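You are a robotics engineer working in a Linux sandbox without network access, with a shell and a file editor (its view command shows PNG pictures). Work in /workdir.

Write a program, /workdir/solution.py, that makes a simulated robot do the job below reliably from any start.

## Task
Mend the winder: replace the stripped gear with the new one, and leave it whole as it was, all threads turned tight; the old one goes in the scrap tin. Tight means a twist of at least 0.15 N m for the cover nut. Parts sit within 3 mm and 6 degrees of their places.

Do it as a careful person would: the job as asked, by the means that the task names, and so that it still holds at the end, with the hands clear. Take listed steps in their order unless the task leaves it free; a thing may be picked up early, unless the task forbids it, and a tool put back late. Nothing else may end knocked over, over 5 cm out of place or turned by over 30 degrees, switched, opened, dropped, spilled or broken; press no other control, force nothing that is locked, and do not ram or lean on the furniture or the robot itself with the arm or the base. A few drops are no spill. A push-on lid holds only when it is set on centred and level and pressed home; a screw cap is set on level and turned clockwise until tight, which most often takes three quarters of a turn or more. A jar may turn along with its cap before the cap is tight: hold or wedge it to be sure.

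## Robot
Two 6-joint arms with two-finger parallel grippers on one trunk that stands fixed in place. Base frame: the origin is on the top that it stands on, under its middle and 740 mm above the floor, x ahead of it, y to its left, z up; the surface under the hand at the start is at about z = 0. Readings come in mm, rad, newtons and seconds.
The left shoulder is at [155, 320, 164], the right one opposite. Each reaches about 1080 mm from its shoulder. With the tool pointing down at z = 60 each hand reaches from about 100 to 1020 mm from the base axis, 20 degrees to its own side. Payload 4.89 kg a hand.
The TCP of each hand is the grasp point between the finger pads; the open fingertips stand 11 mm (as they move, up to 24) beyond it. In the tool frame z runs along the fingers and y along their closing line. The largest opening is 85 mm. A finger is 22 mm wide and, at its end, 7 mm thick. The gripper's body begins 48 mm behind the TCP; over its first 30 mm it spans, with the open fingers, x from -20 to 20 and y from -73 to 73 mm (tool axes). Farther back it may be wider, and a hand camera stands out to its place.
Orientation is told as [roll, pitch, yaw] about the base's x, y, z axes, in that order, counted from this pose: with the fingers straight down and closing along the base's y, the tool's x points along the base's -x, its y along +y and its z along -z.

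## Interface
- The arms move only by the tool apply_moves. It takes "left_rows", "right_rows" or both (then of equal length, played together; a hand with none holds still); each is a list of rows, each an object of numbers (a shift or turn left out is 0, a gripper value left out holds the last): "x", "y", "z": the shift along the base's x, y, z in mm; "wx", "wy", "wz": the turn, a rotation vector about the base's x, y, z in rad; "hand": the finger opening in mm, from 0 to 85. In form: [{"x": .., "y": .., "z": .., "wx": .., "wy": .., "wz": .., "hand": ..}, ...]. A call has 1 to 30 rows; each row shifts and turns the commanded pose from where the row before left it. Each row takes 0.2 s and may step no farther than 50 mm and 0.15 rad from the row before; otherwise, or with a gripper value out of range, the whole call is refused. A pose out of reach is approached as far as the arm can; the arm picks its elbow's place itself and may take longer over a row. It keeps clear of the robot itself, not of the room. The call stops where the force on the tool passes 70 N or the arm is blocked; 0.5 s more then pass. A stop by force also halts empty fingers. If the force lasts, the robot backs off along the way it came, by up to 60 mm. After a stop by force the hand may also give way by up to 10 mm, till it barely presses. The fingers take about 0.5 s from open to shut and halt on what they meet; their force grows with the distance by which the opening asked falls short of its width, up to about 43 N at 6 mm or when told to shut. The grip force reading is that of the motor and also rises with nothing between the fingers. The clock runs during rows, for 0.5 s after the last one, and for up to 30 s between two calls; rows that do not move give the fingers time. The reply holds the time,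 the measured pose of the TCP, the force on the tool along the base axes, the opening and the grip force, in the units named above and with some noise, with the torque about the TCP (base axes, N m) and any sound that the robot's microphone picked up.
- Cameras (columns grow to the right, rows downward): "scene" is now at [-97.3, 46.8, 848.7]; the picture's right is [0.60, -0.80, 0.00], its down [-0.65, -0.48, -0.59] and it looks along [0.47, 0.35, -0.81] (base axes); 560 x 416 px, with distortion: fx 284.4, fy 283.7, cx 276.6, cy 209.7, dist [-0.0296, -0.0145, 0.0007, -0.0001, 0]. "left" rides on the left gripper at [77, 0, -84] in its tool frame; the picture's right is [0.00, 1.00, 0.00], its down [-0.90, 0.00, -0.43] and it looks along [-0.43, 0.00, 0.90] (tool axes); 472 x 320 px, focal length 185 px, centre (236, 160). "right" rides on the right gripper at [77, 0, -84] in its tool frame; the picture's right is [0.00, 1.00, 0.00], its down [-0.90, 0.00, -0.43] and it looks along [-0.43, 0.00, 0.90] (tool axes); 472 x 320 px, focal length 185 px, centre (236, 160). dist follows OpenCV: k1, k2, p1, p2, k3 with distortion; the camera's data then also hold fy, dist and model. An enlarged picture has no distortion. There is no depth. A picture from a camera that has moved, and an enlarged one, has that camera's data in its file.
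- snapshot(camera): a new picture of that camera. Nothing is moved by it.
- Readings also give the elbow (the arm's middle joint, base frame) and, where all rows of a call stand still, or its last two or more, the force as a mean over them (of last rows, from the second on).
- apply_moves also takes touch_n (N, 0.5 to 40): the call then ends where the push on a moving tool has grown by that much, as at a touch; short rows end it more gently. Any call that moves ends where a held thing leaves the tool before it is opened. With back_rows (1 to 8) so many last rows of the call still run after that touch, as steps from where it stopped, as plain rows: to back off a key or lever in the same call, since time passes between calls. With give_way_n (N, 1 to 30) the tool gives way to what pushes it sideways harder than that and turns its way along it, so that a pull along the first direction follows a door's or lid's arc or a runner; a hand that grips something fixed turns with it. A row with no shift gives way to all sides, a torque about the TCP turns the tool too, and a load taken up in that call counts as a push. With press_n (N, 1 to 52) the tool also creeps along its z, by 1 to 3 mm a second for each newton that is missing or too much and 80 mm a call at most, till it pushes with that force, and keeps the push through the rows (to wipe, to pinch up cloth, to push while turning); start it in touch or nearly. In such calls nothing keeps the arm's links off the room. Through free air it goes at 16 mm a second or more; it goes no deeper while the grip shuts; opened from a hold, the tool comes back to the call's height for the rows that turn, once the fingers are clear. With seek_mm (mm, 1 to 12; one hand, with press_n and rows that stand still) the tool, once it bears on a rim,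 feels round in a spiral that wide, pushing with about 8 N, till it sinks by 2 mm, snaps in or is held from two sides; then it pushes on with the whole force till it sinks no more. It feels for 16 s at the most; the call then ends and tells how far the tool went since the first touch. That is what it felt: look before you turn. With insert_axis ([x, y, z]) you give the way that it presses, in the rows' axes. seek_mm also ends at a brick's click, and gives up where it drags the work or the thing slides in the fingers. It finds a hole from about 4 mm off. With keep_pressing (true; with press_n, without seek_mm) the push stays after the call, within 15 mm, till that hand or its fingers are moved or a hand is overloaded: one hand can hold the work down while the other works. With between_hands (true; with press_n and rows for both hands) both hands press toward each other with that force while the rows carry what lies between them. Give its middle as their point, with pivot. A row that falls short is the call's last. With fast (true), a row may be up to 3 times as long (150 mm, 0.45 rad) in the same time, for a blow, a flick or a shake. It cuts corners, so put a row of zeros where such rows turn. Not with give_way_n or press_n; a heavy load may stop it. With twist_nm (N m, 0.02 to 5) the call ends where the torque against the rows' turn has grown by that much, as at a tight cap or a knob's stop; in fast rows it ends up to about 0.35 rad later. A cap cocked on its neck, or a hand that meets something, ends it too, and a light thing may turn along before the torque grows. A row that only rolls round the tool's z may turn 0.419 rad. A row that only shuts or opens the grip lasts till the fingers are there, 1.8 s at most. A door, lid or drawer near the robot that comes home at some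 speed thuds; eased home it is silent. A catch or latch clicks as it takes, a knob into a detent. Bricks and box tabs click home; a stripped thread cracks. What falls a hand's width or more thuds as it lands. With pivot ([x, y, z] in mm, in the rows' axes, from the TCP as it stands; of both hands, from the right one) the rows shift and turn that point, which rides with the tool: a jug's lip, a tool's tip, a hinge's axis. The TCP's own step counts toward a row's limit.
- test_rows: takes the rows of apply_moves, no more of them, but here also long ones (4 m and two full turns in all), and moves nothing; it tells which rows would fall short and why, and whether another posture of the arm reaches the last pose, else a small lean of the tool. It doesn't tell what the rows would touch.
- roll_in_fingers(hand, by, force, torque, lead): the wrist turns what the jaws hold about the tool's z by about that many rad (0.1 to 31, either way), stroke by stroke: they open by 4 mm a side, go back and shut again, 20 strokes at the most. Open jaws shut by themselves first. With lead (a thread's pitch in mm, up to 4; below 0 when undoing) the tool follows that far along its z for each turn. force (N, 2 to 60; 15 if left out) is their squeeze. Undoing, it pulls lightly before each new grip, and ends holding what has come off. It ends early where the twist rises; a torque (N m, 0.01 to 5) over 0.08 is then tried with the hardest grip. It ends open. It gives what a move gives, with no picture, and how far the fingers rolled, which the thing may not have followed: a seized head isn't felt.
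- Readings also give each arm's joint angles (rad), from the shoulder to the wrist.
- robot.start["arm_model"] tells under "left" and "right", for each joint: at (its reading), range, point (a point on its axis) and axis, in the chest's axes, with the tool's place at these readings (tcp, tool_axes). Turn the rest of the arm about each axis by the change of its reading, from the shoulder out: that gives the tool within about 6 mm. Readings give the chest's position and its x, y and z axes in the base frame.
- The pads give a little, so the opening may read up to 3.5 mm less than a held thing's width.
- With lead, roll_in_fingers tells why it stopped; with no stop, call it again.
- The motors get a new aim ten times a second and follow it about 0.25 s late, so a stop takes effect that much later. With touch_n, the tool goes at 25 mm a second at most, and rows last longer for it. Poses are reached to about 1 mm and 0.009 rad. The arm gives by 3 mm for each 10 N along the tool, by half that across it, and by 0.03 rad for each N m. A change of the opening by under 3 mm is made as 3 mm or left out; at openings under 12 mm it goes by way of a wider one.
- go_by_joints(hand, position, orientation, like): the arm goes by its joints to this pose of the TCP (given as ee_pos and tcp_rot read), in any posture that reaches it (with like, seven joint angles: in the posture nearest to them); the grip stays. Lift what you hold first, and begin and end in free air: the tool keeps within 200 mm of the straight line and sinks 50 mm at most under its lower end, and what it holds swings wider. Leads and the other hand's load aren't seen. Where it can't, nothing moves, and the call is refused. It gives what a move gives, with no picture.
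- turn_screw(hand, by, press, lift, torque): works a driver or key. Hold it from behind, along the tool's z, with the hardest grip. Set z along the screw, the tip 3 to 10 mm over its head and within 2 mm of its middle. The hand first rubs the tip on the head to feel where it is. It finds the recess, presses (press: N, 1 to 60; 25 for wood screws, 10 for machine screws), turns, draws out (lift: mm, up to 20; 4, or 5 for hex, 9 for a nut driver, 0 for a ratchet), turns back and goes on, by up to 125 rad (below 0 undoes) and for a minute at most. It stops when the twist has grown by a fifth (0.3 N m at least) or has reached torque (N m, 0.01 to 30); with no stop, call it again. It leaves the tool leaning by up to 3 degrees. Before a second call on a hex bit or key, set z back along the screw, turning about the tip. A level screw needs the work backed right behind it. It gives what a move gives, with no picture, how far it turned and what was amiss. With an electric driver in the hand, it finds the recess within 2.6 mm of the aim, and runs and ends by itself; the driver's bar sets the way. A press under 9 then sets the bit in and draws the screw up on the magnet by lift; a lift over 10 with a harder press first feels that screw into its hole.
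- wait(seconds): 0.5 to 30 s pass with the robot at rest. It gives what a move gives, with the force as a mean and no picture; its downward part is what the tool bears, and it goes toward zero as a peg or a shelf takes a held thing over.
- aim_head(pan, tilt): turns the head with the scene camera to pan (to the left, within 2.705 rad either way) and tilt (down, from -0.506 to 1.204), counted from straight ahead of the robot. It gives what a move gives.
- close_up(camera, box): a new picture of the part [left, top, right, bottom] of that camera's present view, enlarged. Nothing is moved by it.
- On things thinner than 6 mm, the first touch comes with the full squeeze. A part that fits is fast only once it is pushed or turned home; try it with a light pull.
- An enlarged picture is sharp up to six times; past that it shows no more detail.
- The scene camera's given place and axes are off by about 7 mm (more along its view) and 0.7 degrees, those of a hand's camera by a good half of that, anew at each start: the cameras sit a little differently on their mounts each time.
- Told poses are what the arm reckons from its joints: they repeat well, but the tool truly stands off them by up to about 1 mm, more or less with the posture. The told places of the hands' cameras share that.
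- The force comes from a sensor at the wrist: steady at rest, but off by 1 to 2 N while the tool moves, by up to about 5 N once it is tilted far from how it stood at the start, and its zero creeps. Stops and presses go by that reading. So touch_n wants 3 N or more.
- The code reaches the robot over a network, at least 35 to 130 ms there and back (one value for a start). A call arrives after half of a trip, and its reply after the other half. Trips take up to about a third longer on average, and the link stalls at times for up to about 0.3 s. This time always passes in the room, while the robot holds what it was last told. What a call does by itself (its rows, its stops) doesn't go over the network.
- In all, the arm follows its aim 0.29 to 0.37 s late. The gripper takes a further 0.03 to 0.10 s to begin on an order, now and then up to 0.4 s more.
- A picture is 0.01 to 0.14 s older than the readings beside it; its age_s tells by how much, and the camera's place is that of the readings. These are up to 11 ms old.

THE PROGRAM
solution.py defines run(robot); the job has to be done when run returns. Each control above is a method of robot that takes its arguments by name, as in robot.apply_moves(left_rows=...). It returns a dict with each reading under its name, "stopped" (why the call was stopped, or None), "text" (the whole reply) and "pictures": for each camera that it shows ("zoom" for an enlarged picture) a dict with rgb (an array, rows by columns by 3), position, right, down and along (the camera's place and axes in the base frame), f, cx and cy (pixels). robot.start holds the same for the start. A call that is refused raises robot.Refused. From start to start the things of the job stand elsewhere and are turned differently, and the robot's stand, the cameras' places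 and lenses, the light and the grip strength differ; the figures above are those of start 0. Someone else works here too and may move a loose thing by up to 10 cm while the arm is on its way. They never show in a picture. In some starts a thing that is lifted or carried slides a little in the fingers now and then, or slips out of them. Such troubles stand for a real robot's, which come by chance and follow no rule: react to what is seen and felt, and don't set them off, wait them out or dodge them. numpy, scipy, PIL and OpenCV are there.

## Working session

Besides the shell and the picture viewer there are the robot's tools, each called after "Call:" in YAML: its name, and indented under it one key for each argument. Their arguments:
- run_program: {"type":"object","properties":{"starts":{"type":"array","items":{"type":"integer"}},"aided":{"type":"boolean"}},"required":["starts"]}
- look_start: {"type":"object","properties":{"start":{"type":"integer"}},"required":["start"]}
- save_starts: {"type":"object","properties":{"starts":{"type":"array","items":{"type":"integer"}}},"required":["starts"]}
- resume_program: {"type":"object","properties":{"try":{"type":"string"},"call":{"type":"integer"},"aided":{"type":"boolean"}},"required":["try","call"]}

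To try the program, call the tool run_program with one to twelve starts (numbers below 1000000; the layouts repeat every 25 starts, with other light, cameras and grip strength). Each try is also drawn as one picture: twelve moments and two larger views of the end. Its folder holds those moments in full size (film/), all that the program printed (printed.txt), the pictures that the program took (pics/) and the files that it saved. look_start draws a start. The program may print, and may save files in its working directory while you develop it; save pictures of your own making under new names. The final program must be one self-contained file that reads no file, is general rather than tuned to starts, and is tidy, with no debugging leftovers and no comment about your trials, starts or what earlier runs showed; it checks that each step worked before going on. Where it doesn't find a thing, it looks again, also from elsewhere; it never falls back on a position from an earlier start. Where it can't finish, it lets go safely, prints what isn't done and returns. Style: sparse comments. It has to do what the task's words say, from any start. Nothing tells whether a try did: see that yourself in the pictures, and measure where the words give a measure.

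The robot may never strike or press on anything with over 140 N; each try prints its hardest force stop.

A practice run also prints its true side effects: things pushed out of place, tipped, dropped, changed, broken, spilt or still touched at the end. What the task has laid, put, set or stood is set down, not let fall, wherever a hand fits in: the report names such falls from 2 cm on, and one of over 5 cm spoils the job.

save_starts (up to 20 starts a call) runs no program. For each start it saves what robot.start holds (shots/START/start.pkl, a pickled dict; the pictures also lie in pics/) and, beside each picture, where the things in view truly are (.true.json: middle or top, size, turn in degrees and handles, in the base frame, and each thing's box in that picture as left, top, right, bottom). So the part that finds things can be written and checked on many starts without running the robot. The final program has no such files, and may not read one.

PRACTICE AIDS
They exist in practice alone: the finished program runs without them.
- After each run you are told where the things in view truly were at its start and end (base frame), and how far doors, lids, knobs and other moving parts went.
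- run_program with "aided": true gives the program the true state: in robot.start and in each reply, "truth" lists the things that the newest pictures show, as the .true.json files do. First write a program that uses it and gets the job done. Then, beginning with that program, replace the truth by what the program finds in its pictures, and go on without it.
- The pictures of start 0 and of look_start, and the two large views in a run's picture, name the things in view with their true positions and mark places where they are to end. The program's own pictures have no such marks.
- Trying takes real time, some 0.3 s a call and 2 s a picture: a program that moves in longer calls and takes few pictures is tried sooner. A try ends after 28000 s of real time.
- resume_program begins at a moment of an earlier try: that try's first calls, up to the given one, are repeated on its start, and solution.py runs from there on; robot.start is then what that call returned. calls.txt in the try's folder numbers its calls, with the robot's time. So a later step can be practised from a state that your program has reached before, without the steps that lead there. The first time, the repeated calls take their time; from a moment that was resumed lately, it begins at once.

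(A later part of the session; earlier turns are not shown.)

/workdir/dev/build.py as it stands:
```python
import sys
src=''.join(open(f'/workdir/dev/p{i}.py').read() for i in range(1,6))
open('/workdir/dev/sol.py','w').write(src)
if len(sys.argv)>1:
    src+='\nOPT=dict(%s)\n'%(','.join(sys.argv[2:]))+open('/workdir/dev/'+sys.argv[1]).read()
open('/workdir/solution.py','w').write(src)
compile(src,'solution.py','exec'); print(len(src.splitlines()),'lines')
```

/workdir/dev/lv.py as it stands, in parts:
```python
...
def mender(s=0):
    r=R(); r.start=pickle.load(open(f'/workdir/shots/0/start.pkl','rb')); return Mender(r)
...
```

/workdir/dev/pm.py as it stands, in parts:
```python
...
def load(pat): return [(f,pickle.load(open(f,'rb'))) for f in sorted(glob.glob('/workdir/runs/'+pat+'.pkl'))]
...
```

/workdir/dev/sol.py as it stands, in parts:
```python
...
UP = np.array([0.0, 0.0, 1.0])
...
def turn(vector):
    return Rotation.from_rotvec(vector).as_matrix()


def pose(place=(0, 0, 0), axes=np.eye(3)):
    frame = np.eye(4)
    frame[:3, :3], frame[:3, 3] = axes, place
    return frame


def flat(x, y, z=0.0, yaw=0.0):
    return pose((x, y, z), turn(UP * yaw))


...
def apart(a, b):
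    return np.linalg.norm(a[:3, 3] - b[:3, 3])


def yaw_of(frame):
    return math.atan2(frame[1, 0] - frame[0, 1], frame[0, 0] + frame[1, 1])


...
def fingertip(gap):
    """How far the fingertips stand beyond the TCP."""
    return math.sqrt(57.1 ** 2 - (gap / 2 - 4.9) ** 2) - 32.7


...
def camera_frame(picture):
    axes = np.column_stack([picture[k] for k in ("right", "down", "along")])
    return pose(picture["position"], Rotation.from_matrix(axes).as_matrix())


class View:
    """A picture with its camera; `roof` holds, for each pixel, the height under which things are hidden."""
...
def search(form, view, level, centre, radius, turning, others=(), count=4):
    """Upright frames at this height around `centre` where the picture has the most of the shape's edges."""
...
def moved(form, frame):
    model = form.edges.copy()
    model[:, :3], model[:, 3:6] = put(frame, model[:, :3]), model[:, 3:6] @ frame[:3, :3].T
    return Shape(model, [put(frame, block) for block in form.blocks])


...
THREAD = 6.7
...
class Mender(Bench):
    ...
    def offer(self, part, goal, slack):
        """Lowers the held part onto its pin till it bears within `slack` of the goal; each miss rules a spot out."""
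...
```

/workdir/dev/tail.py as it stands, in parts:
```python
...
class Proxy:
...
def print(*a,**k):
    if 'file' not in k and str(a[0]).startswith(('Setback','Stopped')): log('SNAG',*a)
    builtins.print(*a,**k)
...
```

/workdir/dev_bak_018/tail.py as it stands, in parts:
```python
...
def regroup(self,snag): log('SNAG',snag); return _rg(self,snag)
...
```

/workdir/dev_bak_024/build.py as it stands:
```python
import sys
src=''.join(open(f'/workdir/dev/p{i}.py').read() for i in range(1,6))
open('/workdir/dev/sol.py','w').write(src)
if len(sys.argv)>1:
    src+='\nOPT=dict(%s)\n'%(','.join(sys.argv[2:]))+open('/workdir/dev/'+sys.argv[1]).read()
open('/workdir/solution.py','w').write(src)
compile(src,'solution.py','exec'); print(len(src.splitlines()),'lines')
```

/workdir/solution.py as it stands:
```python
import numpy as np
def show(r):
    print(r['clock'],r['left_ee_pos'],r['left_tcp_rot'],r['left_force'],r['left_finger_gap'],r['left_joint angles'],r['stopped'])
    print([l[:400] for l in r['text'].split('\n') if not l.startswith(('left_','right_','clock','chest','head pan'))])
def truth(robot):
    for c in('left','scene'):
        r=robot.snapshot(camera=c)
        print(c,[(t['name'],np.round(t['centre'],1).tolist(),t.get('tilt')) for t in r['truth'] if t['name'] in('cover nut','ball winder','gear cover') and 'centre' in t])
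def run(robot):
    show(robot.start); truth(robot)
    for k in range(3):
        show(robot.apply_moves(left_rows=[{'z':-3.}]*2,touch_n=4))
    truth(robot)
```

```bash
cd /workdir/dev; cp ../solution_024.py ../solution.py; cat lv.py; sed -n '/^class View/,/^def search/p' sol.py | head -220
```

```text
from dv import *; import sol as M; from sol import *; import time
class R: pass
def mender(s=0):
    r=R(); r.start=pickle.load(open(f'/workdir/shots/0/start.pkl','rb')); return Mender(r)
def views(run,ids=None,mount=None):
    out=[]
    for f,d in load(run+'/v*'):
        n=int(f.split('/')[-1][1:4])
        if ids is None or n in ids:
            v=View(d['pic'],d['mount'] if mount is None else mount,d['tool'],d['gap'],d['gain']); v.d=d; v.n=n; v.p=d; v.tag=run[4:].replace('start','')+':'+f.split('/')[-1][1:-4]; out.append(v)
    return out
def bgr(v): return np.clip(v.rgb,0,255).astype(np.uint8)[:,:,::-1]
def drawv(v,items,reach=1.2,others=(),mask=False):
    r=v.rgb; v.rgb=np.clip(r,0,255); im=draw(M,v,items,reach,mask,others); v.rgb=r; return im
def state(run,k): return pickle.load(open(f'/workdir/runs/{run}/state{k}.pkl','rb'))
def drops(part=None,run='01[7]'):
    out=[]
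    for f in sorted(glob.glob(f'/workdir/runs/{run}_*/drop*.pkl')):
        d=pickle.load(open(f,'rb'))
        if part is None or d['part'] in part:
            d['tag']=f.split('start')[1].replace('/drop',':')[:-4]
            d['wide']=[View(p['wide'],d['mount'],p['tool'],p['gap'],d['gain']) for p in d['pics']]
            d['zoom']=[View(p['zoom'],d['mount'],p['tool'],p['gap'],d['gain']) for p in d['pics']]
            out.append(d)
    return out
class View:
    """A picture with its camera; `roof` holds, for each pixel, the height under which things are hidden."""

    def __init__(self, picture, mount, tool, gap, gain=1.0):
        self.rgb = picture["rgb"] * np.float32(gain)
        self.soft = cv2.GaussianBlur(self.rgb, (0, 0), 0.8)
        self.told = camera_frame(picture)
        self.f = np.array([picture["f"], picture.get("fy", picture["f"])])
        self.centre = np.array([picture["cx"], picture["cy"]]) - 0.5
        self.tool, self.gap = tool, gap
        self.remount(mount)

    def remount(self, mount):
        frame = self.told @ pose(mount[3:], turn(mount[:3]))
        self.place, self.axes = frame[:3, 3], frame[:3, :3]
        self.open = np.full(self.rgb.shape[:2], -99, np.float32)
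        self.roof = self.open.copy()
        for block in finger_blocks(self.gap):
            self.paint(self.roof, put(self.tool, block), 999)

    @property
    def bare(self):
        """Mask of the pixels that look like the table."""
        ratio = np.log((self.soft + 4) / (TABLE_COLOUR + 4))
        like = (np.ptp(ratio, axis=2) < 0.14) & (np.abs(ratio.mean(2) + 0.18) < 0.47)
        return cv2.medianBlur(like.astype(np.uint8), 3)

    def paint(self, canvas, points, value):
        if np.min((points - self.place) @ self.axes[:, 2]) > 1:
            corners = np.clip(self.project(points), -9000, 9000).round().astype(np.int32)
            cv2.fillConvexPoly(canvas, cv2.convexHull(corners), float(value))

    def roof_with(self, blocks):
        roof = self.open.copy()
        for block in sorted(blocks, key=lambda b: b[:, 2].min()):
            self.paint(roof, block, block[:, 2].min())
        return np.maximum(roof, self.roof)

    def project(self, points):
        q = (points - self.place) @ self.axes
        return q[..., :2] / np.maximum(q[..., 2:], 1.0) * self.f + self.centre


def sample(image, pixels, border=None):
    p = pixels.astype(np.float32)
    if border is None:
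        return cv2.remap(image, p[..., 0], p[..., 1], cv2.INTER_LINEAR, borderMode=cv2.BORDER_REPLICATE)
    return cv2.remap(image, p[..., 0], p[..., 1], cv2.INTER_NEAREST, borderValue=border)


def outline(model, frame, view):
    """The edge points as this view sees them: world points, pixels, outward pixel normals, px per mm, usable."""
    points, normals, drop = put(frame, model[:, :3]), model[:, 3:6] @ frame[:3, :3].T, model[:, 9]
    facing = np.sum((view.place - points) * normals, 1) > 0
    points = points - np.outer(facing * np.maximum(drop, 0), frame[:3, 2])
    uv = view.project(points)
    along = view.project(points + np.cross(frame[:3, 2], normals) * 0.2) - uv
    across = along[:, ::-1] * (1, -1) / (np.linalg.norm(along, axis=1, keepdims=True) + 1e-9)
    across *= np.sign(np.sum((view.project(points + normals * 0.2) - uv) * across, 1))[:, None]
    scale = view.f[0] / np.maximum((points - view.place) @ view.axes[:, 2], 1)
    return points, uv, across, scale, ~(facing & (drop < 0))


def match(model, frame, view, roof, reach):
    """Looks across each model edge for the picture's: points, slopes, misses (mm), weights, in sight, px per mm."""
    points, uv, across, scale, usable = outline(model, frame, view)
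    blur = model[:, 10] * scale
    wide = blur > 0
    span = np.maximum(reach * scale, 2.0)
    step = np.maximum(np.maximum(span / 12, 0.5), blur / 4)
    offsets = step[:, None] * np.arange(-16, 17)
    probe = uv[:, None] + offsets[..., None] * across[:, None]
    side = (across[:, ::-1] * (-1, 1) * np.maximum(blur / 2, 0.5)[:, None])[:, None]
    colour = np.mean([sample(view.soft, probe + k * side) for k in (-2, -1, 0, 1, 2)], 0)
    profile = np.einsum("nkc,nc->nk", colour, model[:, 6:9]).astype(np.float32)
    if wide.any():
        profile[wide] = cv2.GaussianBlur(profile[wide], (0, 1), 3)
    level = put(frame, model[:, :3])[:, 2:] - 1
    beside = uv[:, None] + ((2 + scale * 0.7 + blur)[:, None] * (-1, 0, 1))[..., None] * across[:, None]
    usable &= (sample(roof, beside, 999) < level).all(1)
    clear = sample(roof, probe, 999) < level
    fall, offsets = profile[:, :-2] - profile[:, 2:], offsets[:, 2:-2]
    peak = fall[:, 1:-1] >= np.maximum(fall[:, :-2], fall[:, 2:])
    peak &= (np.abs(offsets) <= span[:, None]) & clear[:, :-4] & clear[:, 4:]
    best = np.argmax(np.where(peak, fall[:, 1:-1] * (1 - 0.4 * (offsets / span[:, None]) ** 2), -1), 1)
    i = np.arange(len(uv))
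    a, b, c = fall[i, best], fall[i, best + 1], fall[i, best + 2]
    shift = offsets[i, best] + step * np.clip(0.5 * (a - c) / np.minimum(a - 2 * b + c, -1e-6), -1, 1)
    strength = peak[i, best] * b / np.where(wide, 0.6, np.minimum(2 * step, 2.5))
    q = (points - view.place) @ view.axes
    slope = np.column_stack([across, -np.sum(across * q[:, :2], 1) / np.maximum(q[:, 2], 1)]) @ view.axes.T
    sharpness = np.minimum(scale / 1.5, 1) ** 2 / (1 + model[:, 10])
    weight = usable * (strength > 2) * np.minimum(strength / 8, 1) * sharpness
    return points, slope, shift / scale, weight, usable, scale


def fit(form, frame, views, spread, reaches, others=(), mount=None):
    """Moves the frame within `spread` (mm and rad, own axes), and the camera mount if given, till the edges agree.

    Returns the frame, the share of the edges in sight that were found, and the share that is in sight."""
    moved = np.zeros(12) if mount is None else np.r_[np.zeros(6), mount]
    prior = 1 / np.maximum(np.r_[spread, MOUNT_SPREAD * (mount is not None)], 1e-6) ** 2
    for reach in reaches:
        rows, blocks = [], [put(frame, block) for block in form.blocks] + list(others)
        for view in views:
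            sights = [(form.edges, frame, view.roof_with(blocks), 1)]
            if mount is not None:
                sights.append((pad_edges(view.gap), view.tool @ PAD_FRAME, view.open, 0))
            for model, at, roof, own in sights:
                points, slope, miss, weight, usable, scale = match(model, at, view, roof, reach)
                of_frame = np.hstack([slope @ at[:3, :3], np.cross(points - at[:3, 3], slope) @ at[:3, :3]])
                of_camera = -np.hstack([np.cross(points - view.place, slope) @ view.axes, slope @ view.axes])
                rows.append((np.hstack([of_frame * own, of_camera]), miss, weight, usable, scale))
        slopes, miss, weight, seen, scale = map(np.concatenate, zip(*rows))
        step = np.zeros(12)
        for width in (reach, reach / 2, reach / 3, reach / 4):
            w = weight / (1 + ((miss - slopes @ step) / width) ** 2) ** 2 / max(0.7, reach / 3) ** 2
            step = np.linalg.solve((slopes.T * w) @ slopes + np.diag(prior), (slopes.T * w) @ miss - prior * moved)
        moved += step
        frame = frame @ pose(step[:3], turn(step[3:6]))
        if mount is not None:
            mount[:] = moved[6:]
            for view in views:
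                view.remount(mount)
    found = (weight > 0) & (np.abs(miss - slopes @ step) < np.maximum(0.6 * reaches[-1], 0.6 / scale))
    return frame, found.sum() / max(seen.sum(), 1), seen.mean()


# Finding a part that may lie any way up, by its colour and its outline

def likeness(view, colour):
    """From 1, where the picture is within one of the colour's bounds of (brightness, redness, blueness), to -1."""
    level = np.log(view.soft + 6)
    tone = np.dstack([level.mean(2), level[..., 0] - level[..., 1], level[..., 2] - level[..., 1]])
    margins = [np.minimum(tone - low, high - tone) / np.float32([0.2, 0.03, 0.03]) for low, high in np.float32(colour)]
    return np.clip(np.min(margins, 3).max(0), -1, 1)


def blobs(part, views, others, centre, cell=5.0):
    """Points where the views agree on a patch of the part's colour and size, the clearest first."""
    steps, levels = np.arange(-520, 521, cell), np.arange(10.0, 100, 12)
    grid = np.stack(np.meshgrid(centre[0] + steps, centre[1] + steps, levels, indexing="ij"), -1)
    marks, size = np.zeros(grid.shape[:3], np.float32), 0.7 * part.span / cell
    closed = [cv2.morphologyEx(likeness(view, part.colour), cv2.MORPH_CLOSE, np.ones((5, 5))) for view in views]
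    roofs = [view.roof_with(others) for view in views]
    for k, z in enumerate(levels):
        total = count = 0
        for view, like, roof in zip(views, closed, roofs):
            uv = view.project(grid[:, :, k])
            shown = sample(roof, uv, 999) < z
            total, count = total + shown * (sample(like, uv) + 1), count + shown
        plan = np.float32(total / np.maximum(count, 2))
        marks[..., k] = cv2.GaussianBlur(plan, (0, 0), 0.5 * size) - cv2.GaussianBlur(plan, (0, 0), 1.3 * size)
    found = []
    while marks.max() > 0.3 and len(found) < 10:
        found.append(grid[np.unravel_index(np.argmax(marks), marks.shape)])
        marks[np.linalg.norm(grid[..., :2] - found[-1][:2], axis=3) < part.span + 8] = 0
    return found


class Silhouettes:
    """Rates frames of a part by how well its outline divides its colour from the rest, in views around a point."""

    SIZE = 144

    def __init__(self, part, views, others, point):
        self.part, self.point, self.patches, self.dice = part, point, [], np.random.default_rng(0)
        self.corners = np.vstack(part.form.blocks)
        plans = [cv2.convexHull(np.float32(block[:, :2])) for block in others]
        self.propped = any(cv2.pointPolygonTest(plan, tuple(point[:2]), True) > -part.span for plan in plans)
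        for view in views:
            scale = self.SIZE / (3 * part.span + 20) * ((point - view.place) @ view.axes[:, 2]) / view.f[0]
            shift = self.SIZE / 2 - scale * view.project(point)
            uv = (np.stack(np.meshgrid(*[np.arange(self.SIZE)] * 2), -1) - shift) / scale
            shown = sample(view.roof_with(others), uv, 999) < point[2]
            if scale > 0 and shown[36:-36, 36:-36].mean() > 0.5:
                self.patches.append((view, scale, shift, sample(likeness(view, part.colour), uv) * shown))

    def rate(self, frame):
        marks = []
        for view, scale, shift, like in self.patches:
            def corners(points):
                return np.int32(8 * (view.project(put(frame, points)) * scale + shift))
            inside = np.zeros(like.shape, np.uint8)
            for block in self.part.form.blocks:
                cv2.fillConvexPoly(inside, cv2.convexHull(corners(block)), 1, shift=3)
            from_above = (view.place - frame[:3, 3]) @ frame[:3, 2] > 0
            for hole in self.part.form.holes:
                if from_above == (hole[0, 2] > 0):
                    cv2.fillConvexPoly(inside, corners(hole), 0, shift=3)
            rim = cv2.dilate(inside, np.ones((9, 9))) - inside
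            marks.append(cv2.mean(like, inside)[0] - cv2.mean(like, rim)[0])
        return sum(marks) / 2 / max(len(marks), 2)

    def rested(self, frame):
        """The frame set on the table, unless it is well above it and something else may bear the part."""
        lowest = put(frame, self.corners)[:, 2].min()
        return pose(UP * (max(0, 12 - lowest) if self.propped and lowest > 6 else -lowest)) @ frame

    def polish(self, frame, leaning, sizes):
        """Shifts and turns the frame by ever smaller steps while that helps; returns the mark, the frame, `leaning`."""
        mark, free = self.rate(frame), np.array([1, 1, 1, leaning, leaning, 1])
        for size in sizes:
            for _ in range(10):
                before, ways = mark, np.linalg.qr(self.dice.normal(size=(6, 6)))[0] * free
                for step in np.vstack([ways, -ways]) * size:
                    middle = put(frame, self.part.middle)
                    change = pose(middle + step[:3] * self.part.span, turn(step[3:] * 3)) @ pose(-middle)
                    trial = self.rested(change @ frame)
                    mark, frame = max((mark, frame), (self.rate(trial), trial), key=first)
                if mark == before:
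                    break
        misses = sum(miss[:3, 2] @ frame[:3, 2] > 0.85 and apart(miss, frame) < 20 for miss in self.part.misses)
        return mark - 0.04 * leaning - 0.08 * min(misses, 2), frame, leaning

    def best(self, rounds=3):
        """The best mark and frame: at rest on the table or, near other things, also on them or leaning."""
        part, tries = self.part, []
        high = max(self.point[2], 20 + part.height / 2)
        levels = [(0, False)] + [(high, False), (high, True)] * self.propped
```

```bash
cd /workdir/dev; cat p2.py
```

```text
def search(form, view, level, centre, radius, turning, others=(), count=4):
    """Upright frames at this height around `centre` where the picture has the most of the shape's edges."""
    size = np.linalg.norm(form.edges[:, :2], axis=1).max()
    cell = min(4.0, max(1.2, size / 22, radius / 130))
    n, pad = int(radius / cell), int(size / cell) + 2
    steps = np.arange(-n - pad, n + pad + 1) * cell
    grid = np.stack(np.meshgrid(centre[0] + steps, centre[1] + steps, indexing="ij"), -1)
    model = form.edges[::max(1, len(form.edges) // 90)]
    layers, layer_of = np.unique(model[:, [2, 9, 6, 7, 8]], axis=0, return_inverse=True)
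    roof, toward = view.roof_with(others), np.moveaxis(view.place[:2] - grid, 2, 0)
    px = cell * view.f[0] / max(np.linalg.norm(view.place - (*centre[:2], level)), 50)
    image = cv2.GaussianBlur(view.rgb, (0, 0), max(0.4, px / 2))
    by_table = 0.5 + 0.5 * np.float32(cv2.dilate(view.bare, np.ones((7, 7))))

    def normals(z, tint, side):
        uv = view.project(np.dstack([grid, np.full(grid.shape[:2], level + z)]))
        plan = cv2.GaussianBlur(sample(image, uv) @ np.float32(tint), (0, 0), 1.0)
        shown = cv2.erode((sample(roof, uv, 999) < level + z - 1).astype(np.uint8), np.ones((5, 5)))
        slope = -np.array(np.gradient(plan))
        return slope * shown * sample(by_table, uv) * (side * np.sum(slope * toward, 0) > 0) / (np.hypot(*slope) + 4)

    slopes = [normals(z, tint, -1) + (drop >= 0) * normals(z - drop, tint, 1) for z, drop, *tint in layers]
    best, best_yaw = np.full((2 * n + 1,) * 2, -1.0, np.float32), np.zeros((2 * n + 1,) * 2)
    for yaw in np.arange(0, 2 * np.pi, 2.5 * cell / size) if turning else (0.0,):
        axes, score = turn(UP * yaw)[:2, :2], np.zeros_like(best)
        cells = np.round(model[:, :2] @ axes.T / cell).astype(int) + pad
        for (i, j), (nx, ny), layer in zip(cells, np.float32(model[:, 3:5] @ axes.T), layer_of.ravel()):
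            window = slopes[layer][:, i:i + 2 * n + 1, j:j + 2 * n + 1]
            score += window[0] * nx + window[1] * ny
        best_yaw[score > best] = yaw
        best = np.maximum(best, score)
    best[np.hypot(*np.meshgrid(steps[pad:-pad], steps[pad:-pad])) > radius] = -1
    found = []
    for _ in range(count):
        i, j = np.unravel_index(np.argmax(best), best.shape)
        if best[i, j] < 0.12 * len(model):
            break
        found.append(flat(*grid[i + pad, j + pad], level, best_yaw[i, j]))
        cv2.circle(best, (int(j), int(i)), int(15 / cell), -1.0, -1)
    return found


# The parts; each has its origin at the middle of its underside, the winder and the cover on the gear's axis

PITCH, STUD_X = 1.25, 54.0
WINDER = shape(
    [rectangle(69.2, -149.2, 108.7, 16.3, TEAL, 16, 45), ring(55.8, 28.2, (0, -0.4, -0.6), (0, -80), 10, blur=1.3),
     ring(2.8, 40.7, LIGHT, (0, -80), n=16), ring(8, 19.6, AMBER, n=40)],
    [brick((-69.5, 69.5), (-149.5, 109.5), (0, 17)), drum(55, 20, 30, (0, -80)), drum(9.5, 30, 40, (0, -80)),
     drum(9, 32, 72, (0, -122)), drum(3.3, 21, 40), drum(15, 20, 31, (0, 40)), drum(5, 31, 66, (0, 40)),
     np.vstack([drum(2, 18, 19, (0, 95)), drum(2, 100, 105, (0, 105))]), drum(9, 103, 111, (0, 113))]
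    + [block for x in (-STUD_X, STUD_X) for block in (drum(8, 18, 43, (x, 0)), drum(4, 43, 57, (x, 0)))])
COVER = shape(
    [rectangle(67.8, -21.05, 55.75, 5, LIGHT)] + [ring(4.6, 5, DARK, (x, 0), n=20) for x in (-STUD_X, STUD_X)],
    [brick((-68, 68), (-21, 56), (0, 5)), brick((-6, 6), (-18, 5), (5, 23))],
    [mouth(4.6, 5, (-STUD_X, 0)), mouth(4.6, 5, (STUD_X, 0)), mouth(6, 5, (0, 40))])
NUT = shape(
    [ring(13.3, 17.8, DARK, n=80, lobe=0.46)],
    [drum(7.8, 0, 6), np.vstack([drum(9.6, 4.5, 8.5, top=13.5), drum(13.5, 19, 20, top=11)])], [mouth(3.5, 0)])
HELD_NUT, STANDING_NUT = (
    shape([ring(13.3, 17.8, DARK, drop=-1, n=80, lobe=0.46), ring(11.4, 20, tint, n=80, lobe=0.46)], NUT.blocks)
    for tint in (DARK, LIGHT))
CORE = shape(
    [ring(27.7, 4.2, RED, drop=3), ring(14.9, 74.5, RED, drop=-1, n=30)],
    [drum(28, 0, 5), drum(18.5, 6, 76, top=14.5)])
NEW_GEAR, OLD_GEAR = (
    shape([ring(25, 10.2, tint, blur=1.8), ring(4.1, 22, DARK, n=30)],
          [drum(25, 0, 10), drum(9.4, 11.5, 22)], [mouth(3.5, 0), mouth(3.5, 22)])
    for tint in (WHITE, AMBER))
TIN = shape(
    [rectangle(57, -47, 47, 25, DARK, 23, corner=14)],
    [brick((-57, 57), (-47, 47), (0, 4))] + [brick((s * 52, s * 57), (-47, 47), (3, 25)) for s in (-1, 1)]
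    + [brick((-57, 57), (s * 42, s * 47), (3, 25)) for s in (-1, 1)])


def skin(blocks, spacing=6.0):
    """Points all over the surface of convex blocks."""
    points = []
    for block in blocks:
        for corners in block[ConvexHull(block).simplices]:
            n = math.ceil(np.linalg.norm(corners - np.roll(corners, 1, 0), axis=1).max() / spacing * 1.5)
            points.append(np.array([(i, j, n - i - j) for i in range(n + 1) for j in range(n + 1 - i)]) @ corners / n)
    points = np.vstack(points)
    return points[np.unique(np.round(points / spacing), axis=0, return_index=True)[1]]


# A grip on a fallen part: how far up its axis, the fingers' gap, and 0 to close across the axis or QUARTER along it
Waist = namedtuple("Waist", "level gap heading")


class Part:
    """A thing and where it is: `local` is its frame within that of what it is `on` (None for the table).

    Fingers take it from above at `pinch`, where it is `width` thick, or, when it has fallen over, by one of its
    `waists`. It slides onto its `seat` from `entry` above it, and it can rest at the tilts in `rests`.
    `misses` are the frames at which picking it up has failed."""

    round, colour, rests, waists = False, (), (0.0,), ()
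    held_form = standing_form = None

    def __init__(self, name, form, seat=None):
        self.name, self.form, self.seat = name, form, seat
        self.points = skin(form.blocks, 5.0)
        self.height = self.points[:, 2].max()
        self.radius = np.linalg.norm(self.points[:, :2], axis=1).max()
        self.middle = (self.points.min(0) + self.points.max(0)) / 2
        self.span = np.linalg.norm(self.points - self.middle, axis=1).max()
        self.on, self.local, self.lost, self.fallen, self.misses = None, None, False, False, []

    @property
    def frame(self):
        return self.local if self.on is None else self.on.frame @ self.local

    @property
    def blocks(self):
        frame = self.frame
        return [put(frame, block) for block in self.form.blocks]

    @property
    def cloud(self):
        return put(self.frame, self.points)

    @property
    def slack(self):
        """How much higher it is carried, since it may sink in the fingers."""
        return 0.6 * (self.height - self.pinch[2])

    @property
    def awry(self):
        return self.on is None and (tilt_of(self.local) > 0.01 or self.local[2, 3] > 0.5)

    def place(self, frame, on=None):
        self.on, self.local = on, frame if on is None else np.linalg.inv(on.frame) @ frame

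    def resting(self, tilt):
        lying = tipped(tilt) @ pose(-UP * self.middle)
        return pose(-UP * put(lying, self.points)[:, 2].min()) @ lying


class Gear(Part):
    round, entry, rests = True, 20.0, (0.0, QUARTER, 2.43, math.pi)
    pinch, width, waists = UP * 13, 18.8, (Waist(7, 50, 0), Waist(11, 22, QUARTER))


class OldGear(Gear):
    colour = [((2.5, 0.1, -2.0), (6.0, 0.5, -0.55))]


class NewGear(Gear):
    colour = [((4.3, -0.13, -0.125), (6.0, 0.05, 0.05))]


class Cover(Part):
    entry, pinch, width = 23.0, np.array([0.0, -7.0, 9.0]), 12.0
    colour = [((4.7, -0.06, -0.225), (6.0, 0.055, -0.1))]


class Nut(Part):
    round, entry, rests = True, 9.0, (0.0, 0.87, QUARTER, math.pi)
    pinch, width, waists = UP * 4.5, 26.2, (Waist(13, 26.2, 0), Waist(10, 20, QUARTER))
    colour = [((2.6, -0.2, -0.27), (3.85, 0.25, 0.2)), ((2.6, -0.2, -0.12), (4.6, 0.2, 0.2))]
    held_form, standing_form = HELD_NUT, STANDING_NUT


class Core(Part):
    round, entry, rests = True, 14.0, (0.0, 1.76)
    pinch, width, waists = UP * 28, 33.1, (Waist(40, 32.4, 0), Waist(64, 30, 0), Waist(39, 78, QUARTER))
    colour = [((2.0, 0.5, -0.6), (6.0, 3.0, 0.4))]


def moved(form, frame):
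    model = form.edges.copy()
    model[:, :3], model[:, 3:6] = put(frame, model[:, :3]), model[:, 3:6] @ frame[:3, :3].T
    return Shape(model, [put(frame, block) for block in form.blocks])


def joined(base, parts):
    """One shape of a base and the parts on their seats."""
    forms = [base] + [moved(part.form, part.seat) for part in parts]
    return shape([form.edges for form in forms], [block for form in forms for block in form.blocks])


class Table:
    """Charts of the bare `room` on the table and of the `height` that unknown things on it may have."""

    CELL = 5.0

    def __init__(self, views, known, centre, foot):
        steps = np.arange(-520, 521, self.CELL)
        self.corner = centre + steps[0]
        grid = np.stack(np.meshgrid(centre[0] + steps, centre[1] + steps, 0.0, indexing="ij"), -1)[:, :, 0]
        bare, taken = np.zeros((2, *grid.shape[:2]), bool)
        for view in views:
            uv = view.project(grid)
            shown = sample(cv2.dilate(view.roof_with(known), np.ones((9, 9))), uv, 999) < -9
            shown &= np.linalg.norm(grid[..., :2] - view.place[:2], axis=2) < 1.8 * view.place[2]
            like = sample(view.bare, uv, 0) > 0
            bare |= shown & like
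            taken |= shown & ~like
        unseen = ~bare & ~taken
        taken &= ~bare & (np.linalg.norm(grid[..., :2] - foot, axis=2) > 290) & (grid[..., 0] > foot[0] + 60)
        taken = cv2.morphologyEx(taken.astype(np.uint8), cv2.MORPH_OPEN, np.ones((5, 5)))
        taken |= cv2.dilate(taken, np.ones((41, 1)), anchor=(0, 40)) & unseen
        taken = cv2.morphologyEx(taken, cv2.MORPH_CLOSE, cv2.getStructuringElement(cv2.MORPH_ELLIPSE, (25, 25)))
        self.room = cv2.distanceTransform(np.uint8(bare & (taken == 0)), cv2.DIST_L2, 5) * self.CELL
        self.height = np.minimum(cv2.distanceTransform(taken, cv2.DIST_L2, 5) * self.CELL * 2.5, 275)
        self.points = np.dstack([grid[..., :2], self.height])[self.height > 0]

    def at(self, chart, xy):
        cell = np.clip(np.round((xy - self.corner) / self.CELL).astype(int), 0, len(chart) - 1)
        return chart[cell[..., 0], cell[..., 1]]

    def rule_out(self, xy):
        i, j = (xy - self.corner) / self.CELL
        cv2.circle(self.room, (int(j), int(i)), 14, 0.0, -1)
```

```bash
cd /workdir/dev; cat > t22.py <<'E'
from lv import *
import json
from PIL import Image
def pic(run,name):
    b=f'/workdir/runs/{run}/pics/{name}'; d=json.load(open(b+'.json')); d['rgb']=np.array(Image.open(b+'.png').convert('RGB')); return d
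m=mender(); run='025_start2008'
d26=pickle.load(open(sorted(glob.glob('/workdir/runs/026_start2008/v05*'))[0],'rb')); mount,gain=d26['mount'],d26['gain']
for name in('271_zoom','350_zoom'):
    p=pic(run,name); tool=camera_frame(p)@np.linalg.inv(m.eye)@FLIP
    v=View(p,mount,tool,25.5,gain); nut=m.nuts[1]
    nut.local=flat(0,0,-28.3,math.pi/10*0); hand=tool@FLIP
    print(name,hand[:3,3].round(1),fingertip(26.2))
    for x0 in(0,1.0,-1.0):
      for tw in (0,math.pi/10):
        nut.local=flat(x0,0,-4.5-fingertip(26.2),tw)
        centre=pose(put(nut.local,nut.pinch)); offset=np.linalg.inv(centre)@nut.local; form=moved(nut.held_form,offset)
        for sink,shifts in((0.1,[(0,0)]),(2.0,[(x,0) for x in(0,2.5,-2.5,5,-5)])):
            tries=[fit(form,hand@centre@flat(x,0,-z,by),[v],[3,.4,sink,.003,.02,.3],(2.5,2,1.5,1,1)) for x,z in shifts for by in(0,.21,-.21)]
            tries.sort(key=lambda t:-(t[1]-0.01*min(10,apart(t[0],hand@centre))))
            print(x0,round(tw,2),sink,[(round(t[1],2),(np.linalg.inv(hand@centre)@t[0])[:3,3].round(1).tolist(),round(np.degrees(yaw_of(np.linalg.inv(hand)@t[0]@offset)))) for t in tries[:3]])
E
python3 t22.py; python3 - <<'E'
import glob,re,numpy as np
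for part in('nut','new gear','cover','core','stripped gear'):
    rows=[]
    for f in sorted(glob.glob('/workdir/runs/02[0126]_*/log.txt')):
        for l in open(f):
            if 'check_hold '+part in l:
                d=[float(x) for x in re.search(r' d \[([^\]]*)\]',l).group(1).split()]; rows.append((d,'True' in l.split(' at ')[0],f.split('/')[-2],l))
    D=np.array([r[0] for r in rows]); print(part,len(rows),'false',sum(not r[1] for r in rows),'z pct',np.percentile(D[:,2],[0,2,10,50,90,98,100]).round(1),'x',np.percentile(D[:,0],[0,2,10,50,90,98,100]).round(1))
    if part=='nut':
        for r in rows:
            if abs(r[0][2])>1.2: print('   ',r[2],r[3][12:210].strip())
E
```

```text
271_zoom [255.4 248.2  95.9] 23.80814100640721
0 0 0.1 [(np.float64(0.76), [0.3, -0.0, 0.0], 17), (np.float64(0.75), [0.3, 0.0, 0.0], -18), (np.float64(0.75), [0.3, 0.1, 0.0], 18)]
0 0 2.0 [(np.float64(0.78), [-1.2, -0.1, 1.7], -18), (np.float64(0.77), [-0.9, 0.2, 1.4], 18), (np.float64(0.76), [-0.3, 0.1, 0.7], -18)]
0 0.31 0.1 [(np.float64(0.75), [0.3, 0.0, 0.0], 17), (np.float64(0.75), [0.3, 0.1, 0.0], 18), (np.float64(0.74), [0.3, 0.1, 0.0], 18)]
0 0.31 2.0 [(np.float64(0.77), [-0.5, 0.2, 1.0], 18), (np.float64(0.76), [-0.3, 0.1, 0.7], 17), (np.float64(0.76), [-0.3, 0.1, 0.7], 18)]
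1.0 0 0.1 [(np.float64(0.76), [-0.7, 0.1, 0.0], -18), (np.float64(0.74), [-0.7, 0.0, 0.0], 18), (np.float64(0.52), [-0.2, 0.0, 0.0], 7)]
1.0 0 2.0 [(np.float64(0.78), [-2.1, 0.0, 1.6], -18), (np.float64(0.76), [-1.3, 0.0, 0.7], 18), (np.float64(0.76), [-0.9, 0.1, 0.3], -18)]
1.0 0.31 0.1 [(np.float64(0.75), [-0.7, 0.0, 0.0], 18), (np.float64(0.75), [-0.7, 0.1, 0.0], 18), (np.float64(0.75), [-0.7, 0.1, 0.0], 17)]
1.0 0.31 2.0 [(np.float64(0.81), [-3.1, -0.2, 2.8], -17), (np.float64(0.78), [-0.8, -0.2, 0.2], 18), (np.float64(0.77), [-1.4, 0.1, 0.9], 18)]
-1.0 0 0.1 [(np.float64(0.76), [1.3, 0.2, 0.0], 18), (np.float64(0.75), [1.3, 0.1, 0.0], 18), (np.float64(0.74), [1.3, -0.1, 0.0], -18)]
-1.0 0 2.0 [(np.float64(0.8), [0.1, 0.1, 1.3], -18), (np.float64(0.78), [0.3, 0.1, 1.2], -18), (np.float64(0.78), [-0.2, -0.1, 1.8], -18)]
-1.0 0.31 0.1 [(np.float64(0.75), [1.3, -0.1, 0.0], 17), (np.float64(0.75), [1.3, 0.1, 0.0], 18), (np.float64(0.74), [1.3, 0.2, 0.0], 18)]
-1.0 0.31 2.0 [(np.float64(0.79), [-0.1, -0.3, 1.6], 17), (np.float64(0.76), [0.6, 0.1, 0.8], 18), (np.float64(0.76), [0.6, 0.1, 0.9], 18)]
350_zoom [255.7 248.3 168.5] 23.80814100640721
0 0 0.1 [(np.float64(0.74), [-2.1, -0.2, -0.0], 19), (np.float64(0.73), [-2.1, 0.3, -0.0], -17), (np.float64(0.7), [-2.1, 0.1, -0.0], -17)]
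0 0 2.0 [(np.float64(0.78), [-3.2, 0.0, 1.2], -17), (np.float64(0.77), [-3.7, -0.2, 1.8], -17), (np.float64(0.74), [-2.5, 0.1, 0.4], 19)]
0 0.31 0.1 [(np.float64(0.75), [-2.1, -0.2, -0.0], 19), (np.float64(0.72), [-2.1, 0.3, -0.0], 18), (np.float64(0.7), [-2.1, 0.1, -0.0], 19)]
0 0.31 2.0 [(np.float64(0.77), [-3.4, -0.2, 1.4], 18), (np.float64(0.74), [-2.0, -0.1, -0.2], 19), (np.float64(0.74), [-2.0, 0.2, -0.1], 18)]
1.0 0 0.1 [(np.float64(0.74), [-3.2, 0.1, -0.0], -17), (np.float64(0.73), [-3.1, 0.4, -0.0], -17), (np.float64(0.71), [-3.1, -0.3, -0.0], 19)]
1.0 0 2.0 [(np.float64(0.76), [-4.1, 0.1, 1.1], 19), (np.float64(0.73), [-2.8, 0.1, -0.4], -17), (np.float64(0.74), [-4.0, 0.2, 1.0], -16)]
1.0 0.31 0.1 [(np.float64(0.72), [-3.1, -0.4, -0.0], 19), (np.float64(0.72), [-3.1, 0.1, -0.0], 19), (np.float64(0.71), [-3.1, 0.4, -0.0], 18)]
1.0 0.31 2.0 [(np.float64(0.75), [-4.0, 0.0, 1.0], 19), (np.float64(0.74), [-3.4, -0.0, 0.3], 19), (np.float64(0.73), [-3.4, 0.1, 0.3], 18)]
-1.0 0 0.1 [(np.float64(0.73), [-1.1, 0.2, -0.0], -17), (np.float64(0.72), [-1.1, -0.1, -0.0], 19), (np.float64(0.67), [-1.1, 0.1, -0.0], -15)]
-1.0 0 2.0 [(np.float64(0.76), [-2.0, 0.1, 0.9], 19), (np.float64(0.74), [-1.1, 0.2, -0.1], -17), (np.float64(0.75), [-2.8, -0.1, 1.9], -17)]
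-1.0 0.31 0.1 [(np.float64(0.74), [-1.1, 0.2, 0.0], 18), (np.float64(0.73), [-1.1, -0.1, -0.0], 19), (np.float64(0.71), [-1.2, 0.1, -0.0], 19)]
-1.0 0.31 2.0 [(np.float64(0.78), [-3.4, -0.2, 2.6], -17), (np.float64(0.75), [-2.2, 0.3, 1.2], 19), (np.float64(0.73), [-1.3, 0.1, 0.2], 19)]
nut 148 false 7 z pct [-0.9 -0.4  0.   0.   0.   1.5  2.1] x [-2.2 -1.3 -0.7  0.2  0.7  1.   1.4]
    020_start48 < check_hold nut True at [364.7 250.1  68.3] y-108 t1 ERR [ 0.7  0.9 -0.7] true y-72 t0 [(0.8, 0.53), (0.8, 0.53), (0.8, 0.52)] d [ 0.32 -0.06  1.44] [-0.  -0.6  0.6]
    021_start87 < check_hold nut True at [316.4 249.9  68.2] y178 t0 [(0.71, 0.53), (0.71, 0.53), (0.71, 0.53)] d [0.07 0.1  1.26] [0.  0.  0.9]
    021_start87 < check_hold nut True at [207.8 249.4  68.7] y173 t0 [(0.7, 0.52), (0.68, 0.53), (0.68, 0.53)] d [-0.    0.04  1.33] [ 0.  -0.   0.9]
    021_start87 < check_hold nut True at [314.3 250.4  68.9] y135 t0 [(0.79, 0.59), (0.73, 0.59), (0.72, 0.59)] d [ 0.21 -0.12  1.78] [-0.   0.1  0.5]
    021_start93 < check_hold nut True at [256.  199.9  68.6] y157 t0 [(0.71, 0.56), (0.69, 0.6), (0.69, 0.59)] d [0.12 0.1  1.53] [ 0.  -0.2 -5.7]
    022_start71 < check_hold nut True at [256.  150.2  68.2] y154 t1 ERR [ 0.1 -0.8  0.2] true y190 t0 [(0.78, 0.54), (0.78, 0.54), (0.77, 0.55)] d [0.13 0.05 1.26] [-0.  -0.5 -0.4]
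    022_start74 < check_hold nut True at [365.2 199.9  69.4] y-165 t0 ERR [ 1.3 -0.1  1.4] true y196 t0 [(0.68, 0.57), (0.67, 0.58), (0.66, 0.6)] d [-0.56 -0.38  1.76] [ 0.   0.  25.7]
    022_start74 < check_hold nut True at [257.8 199.4  69.1] y161 t0 ERR [ 1.9 -0.5  1.1] true y197 t0 [(0.74, 0.53), (0.67, 0.57), (0.67, 0.56)] d [-0.64 -0.35  2.08] [-0.  -0.1 -2.7]
new gear 33 false 0 z pct [-0.  -0.   0.   0.   1.3  1.4  1.4] x [-1.7 -1.7 -1.2  0.1  0.8  0.8  0.9]
cover 62 false 0 z pct [-0.4 -0.2 -0.2 -0.1  0.   0.1  0.1] x [-1.2 -1.  -0.9 -0.   0.7  0.8  1.3]
core 80 false 0 z pct [-25.  -20.5  -0.9   0.    0.    0.8   1.3] x [-0.9 -0.7 -0.5  0.   0.7  0.9  0.9]
stripped gear 35 false 0 z pct [0.  0.  0.  1.1 1.3 1.4 1.5] x [-1.7 -1.6 -1.2 -0.6 -0.   0.8  1. ]
```

```bash
cd /workdir; python3 - <<'E'
L=[l.split() for l in open('runs/025_start2008/calls.txt')]
t=0;o=[]
for n,c,_,k in L:
    o.append((int(n),round(float(c)-t,1),k[0])); t=float(c)
print(' '.join('%d:%s%s'%(n,d,'' if k=='a' else k) for n,d,k in o if n<60 or n>335))
E
cat > solution.py <<'E'
def run(robot):
    r=robot.start
    print(r['clock'],r['left_ee_pos'],r['left_tcp_rot'],r['left_force'],r['left_finger_gap'],r['stopped'])
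E
```

```text
1:2.8 2:2.5 3:0.1s 4:0.1s 5:1.0t 6:3.1 7:0.1s 8:0.1c 9:0.1t 10:3.1 11:0.1s 12:0.1c 13:0.2t 14:3.1 15:0.1s 16:0.1c 17:4.7t 18:1.4 19:0.1c 20:0.1c 21:1.1 22:1.0 23:0.0c 24:0.2c 25:0.9 26:4.0 27:1.4 28:0.2t 29:3.3 30:1.8 31:1.9 32:1.2 33:1.1 34:1.2 35:0.9 36:1.8 37:0.1t 38:3.3 39:1.6 40:0.0c 41:0.4t 42:4.0 43:2.3 44:1.9 45:1.1 46:1.6 47:0.1c 48:0.2t 49:5.4 50:0.0s 51:0.1c 52:1.2 53:0.9 54:0.1s 55:0.1c 56:1.0 57:0.1t 58:0.0t 59:3.2 336:3.2 337:0.1c 338:1.2t 339:1.6 340:0.1c 341:0.9 342:0.1c 343:0.9 344:2.2 345:1.8 346:1.8 347:0.2t 348:3.6 349:1.3 350:0.1s 351:0.1c 352:0.1t 353:0.1t 354:1.3 355:1.2 356:1.3 357:0.9 358:5.8 359:1.0 360:1.6 361:2.6 362:4.2 363:1.2 364:3.7 365:4.3 366:1.2 367:3.8 368:4.2 369:1.3 370:3.7 371:4.2 372:1.1 373:3.9 374:7.7 375:2.0 376:3.7 377:3.0 378:1.3 379:1.2 380:1.3 381:1.1 382:1.4 383:0.1s 384:0.1c 385:0.2t 386:2.3 387:0.1c 388:1.0 389:0.0c 390:1.0 391:2.1 392:1.8 393:1.8 394:0.2t 395:3.1 396:1.3 397:0.1s 398:0.1c 399:0.3t 400:0.1t 401:1.4 402:1.1 403:1.3 404:0.9 405:5.8 406:1.0 407:1.2 408:1.1 409:2.6 410:4.3 411:1.7 412:3.7 413:4.4 414:1.8 415:3.7 416:4.2 417:1.1 418:3.8 419:4.2 420:1.1 421:3.8 422:6.7 423:2.0 424:3.8 425:2.0 426:1.3 427:1.1 428:1.4 429:1.3 430:1.2 431:1.3 432:0.1s 433:0.1c 434:0.3t 435:6.4 436:0.2c 437:1.2 438:1.1 439:1.0 440:0.0c 441:1.0 442:3.7 443:1.4 444:1.7 445:0.2t 446:3.9 447:2.3 448:0.1c 449:0.1c 450:1.2 451:1.9 452:1.2 453:1.1 454:1.1 455:1.2 456:1.1 457:1.1 458:1.6 459:0.1c 460:0.1c 461:0.1t 462:5.4 463:0.1s 464:0.1c 465:0.1s 466:0.1c 467:0.1s 468:0.1c 469:0.1s 470:0.1c 471:1.1 472:1.0 473:4.7 474:1.6
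```

Call:
resume_program:
  try: "025_start2008"
  call: 311

```text
start 2008: the program ran to its end; ended at 417 s after 0 calls; force stops 1, the hardest at 70 N; side effects: winder nut is still touched; picture: runs/028_start2008/film.png
truly, at the start (base frame, mm): crank wheel middle [310.0, 170.0, 46.0], turned -90.0 degrees; gear middle [277.0, 18.0, 11.0], turned -109.0 degrees; gear cover middle [310.0, 267.0, 55.0], turned -90.0 degrees; cover nut middle [256.0, 250.0, 58.0], turned -90.0 degrees; cover nut middle [364.0, 250.0, 58.0], turned -90.0 degrees; winding core middle [310.0, 290.0, 91.0], turned -90.0 degrees; stripped gear middle [310.0, 250.0, 31.0], turned -90.0 degrees; scrap tin top [274.0, 520.0, 4.0], turned -80.0 degrees; leaflet middle [575.0, 261.0, 133.0], turned -70.0 degrees; ball winder middle [310.0, 235.0, 55.0], turned -90.0 degrees; scrap tin middle [274.0, 520.0, 12.0], turned -80.0 degrees; practice yarn middle [690.0, 600.0, 44.0], turned -76.0 degrees
truly, at the end (base frame, mm): crank wheel middle [309.0, 170.0, 46.0], turned -90.0 degrees; spindle pinion middle [309.0, 290.0, 43.0], turned -90.0 degrees; gear middle [309.0, 249.0, 31.0], turned -112.0 degrees; gear cover middle [309.0, 267.0, 54.0], turned -90.0 degrees; cover nut middle [256.0, 249.0, 147.0], turned 119.0 degrees; cover nut middle [450.0, 129.0, 10.0], turned 57.0 degrees; winding core middle [131.0, 129.0, 39.0], turned -90.0 degrees; stripped gear middle [274.0, 519.0, 15.0], turned 0.0 degrees; scrap tin top [274.0, 520.0, 4.0], turned -80.0 degrees; ball winder middle [309.0, 235.0, 55.0], turned -90.0 degrees; scrap tin middle [274.0, 520.0, 12.0], turned -80.0 degrees; leaflet middle [575.0, 261.0, 133.0], turned -70.0 degrees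; spares box middle [690.0, -320.0, 60.0], turned -93.0 degrees
416.5 [255.4, 249.4, 168.2] [-0.003, 0.01, 2.703] [-0.2, -1.1, -1.0] 25.5 None
```

```bash
cd /workdir/dev; python3 build.py tail.py cap=1600; cat >> ../solution.py <<'E'
def run(robot):
    robot.start['pictures']=robot.snapshot(camera='left')['pictures']
    m=Mender(Proxy(robot)); h=m.hand; nut=m.nuts[1]
    nut.on,nut.local,h.load=h,flat(0,0,-25),nut
    goal=pose((255.2,248.8,76.3-3.4),turn(UP*yaw_of(h.frame)))
    try: m.offer(nut,goal,THREAD+1.2)
    except Snag as s: print(s)
    m.regroup()
E
```

```text
1783 lines
```

Call:
resume_program:
  try: "025_start2008"
  call: 241

```text
start 2008: the program ran to its end; ended at 395 s after 52 calls; force stops 1, the hardest at 70 N; side effects: winder nut is still touched; picture: runs/029_start2008/film.png
truly, at the start (base frame, mm): crank wheel middle [310.0, 170.0, 46.0], turned -90.0 degrees; gear middle [277.0, 18.0, 11.0], turned -109.0 degrees; gear cover middle [310.0, 267.0, 55.0], turned -90.0 degrees; cover nut middle [256.0, 250.0, 58.0], turned -90.0 degrees; cover nut middle [364.0, 250.0, 58.0], turned -90.0 degrees; winding core middle [310.0, 290.0, 91.0], turned -90.0 degrees; stripped gear middle [310.0, 250.0, 31.0], turned -90.0 degrees; scrap tin top [274.0, 520.0, 4.0], turned -80.0 degrees; leaflet middle [575.0, 261.0, 133.0], turned -70.0 degrees; ball winder middle [310.0, 235.0, 55.0], turned -90.0 degrees; scrap tin middle [274.0, 520.0, 12.0], turned -80.0 degrees; practice yarn middle [690.0, 600.0, 44.0], turned -76.0 degrees
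truly, at the end (base frame, mm): crank wheel middle [310.0, 169.0, 46.0], turned -90.0 degrees; spindle pinion middle [309.0, 289.0, 43.0], turned -90.0 degrees; gear middle [309.0, 249.0, 31.0], turned -110.0 degrees; gear cover middle [309.0, 267.0, 54.0], turned -90.0 degrees; cover nut middle [256.0, 248.0, 146.0], turned 120.0 degrees; cover nut middle [450.0, 129.0, 10.0], turned 57.0 degrees; winding core middle [131.0, 129.0, 39.0], turned -90.0 degrees; stripped gear middle [274.0, 519.0, 15.0], turned 0.0 degrees; scrap tin top [274.0, 520.0, 4.0], turned -80.0 degrees; ball winder middle [309.0, 235.0, 55.0], turned -90.0 degrees; scrap tin middle [274.0, 520.0, 12.0], turned -80.0 degrees; leaflet middle [575.0, 261.0, 133.0], turned -70.0 degrees; spares box middle [690.0, -320.0, 60.0], turned -93.0 degrees
```

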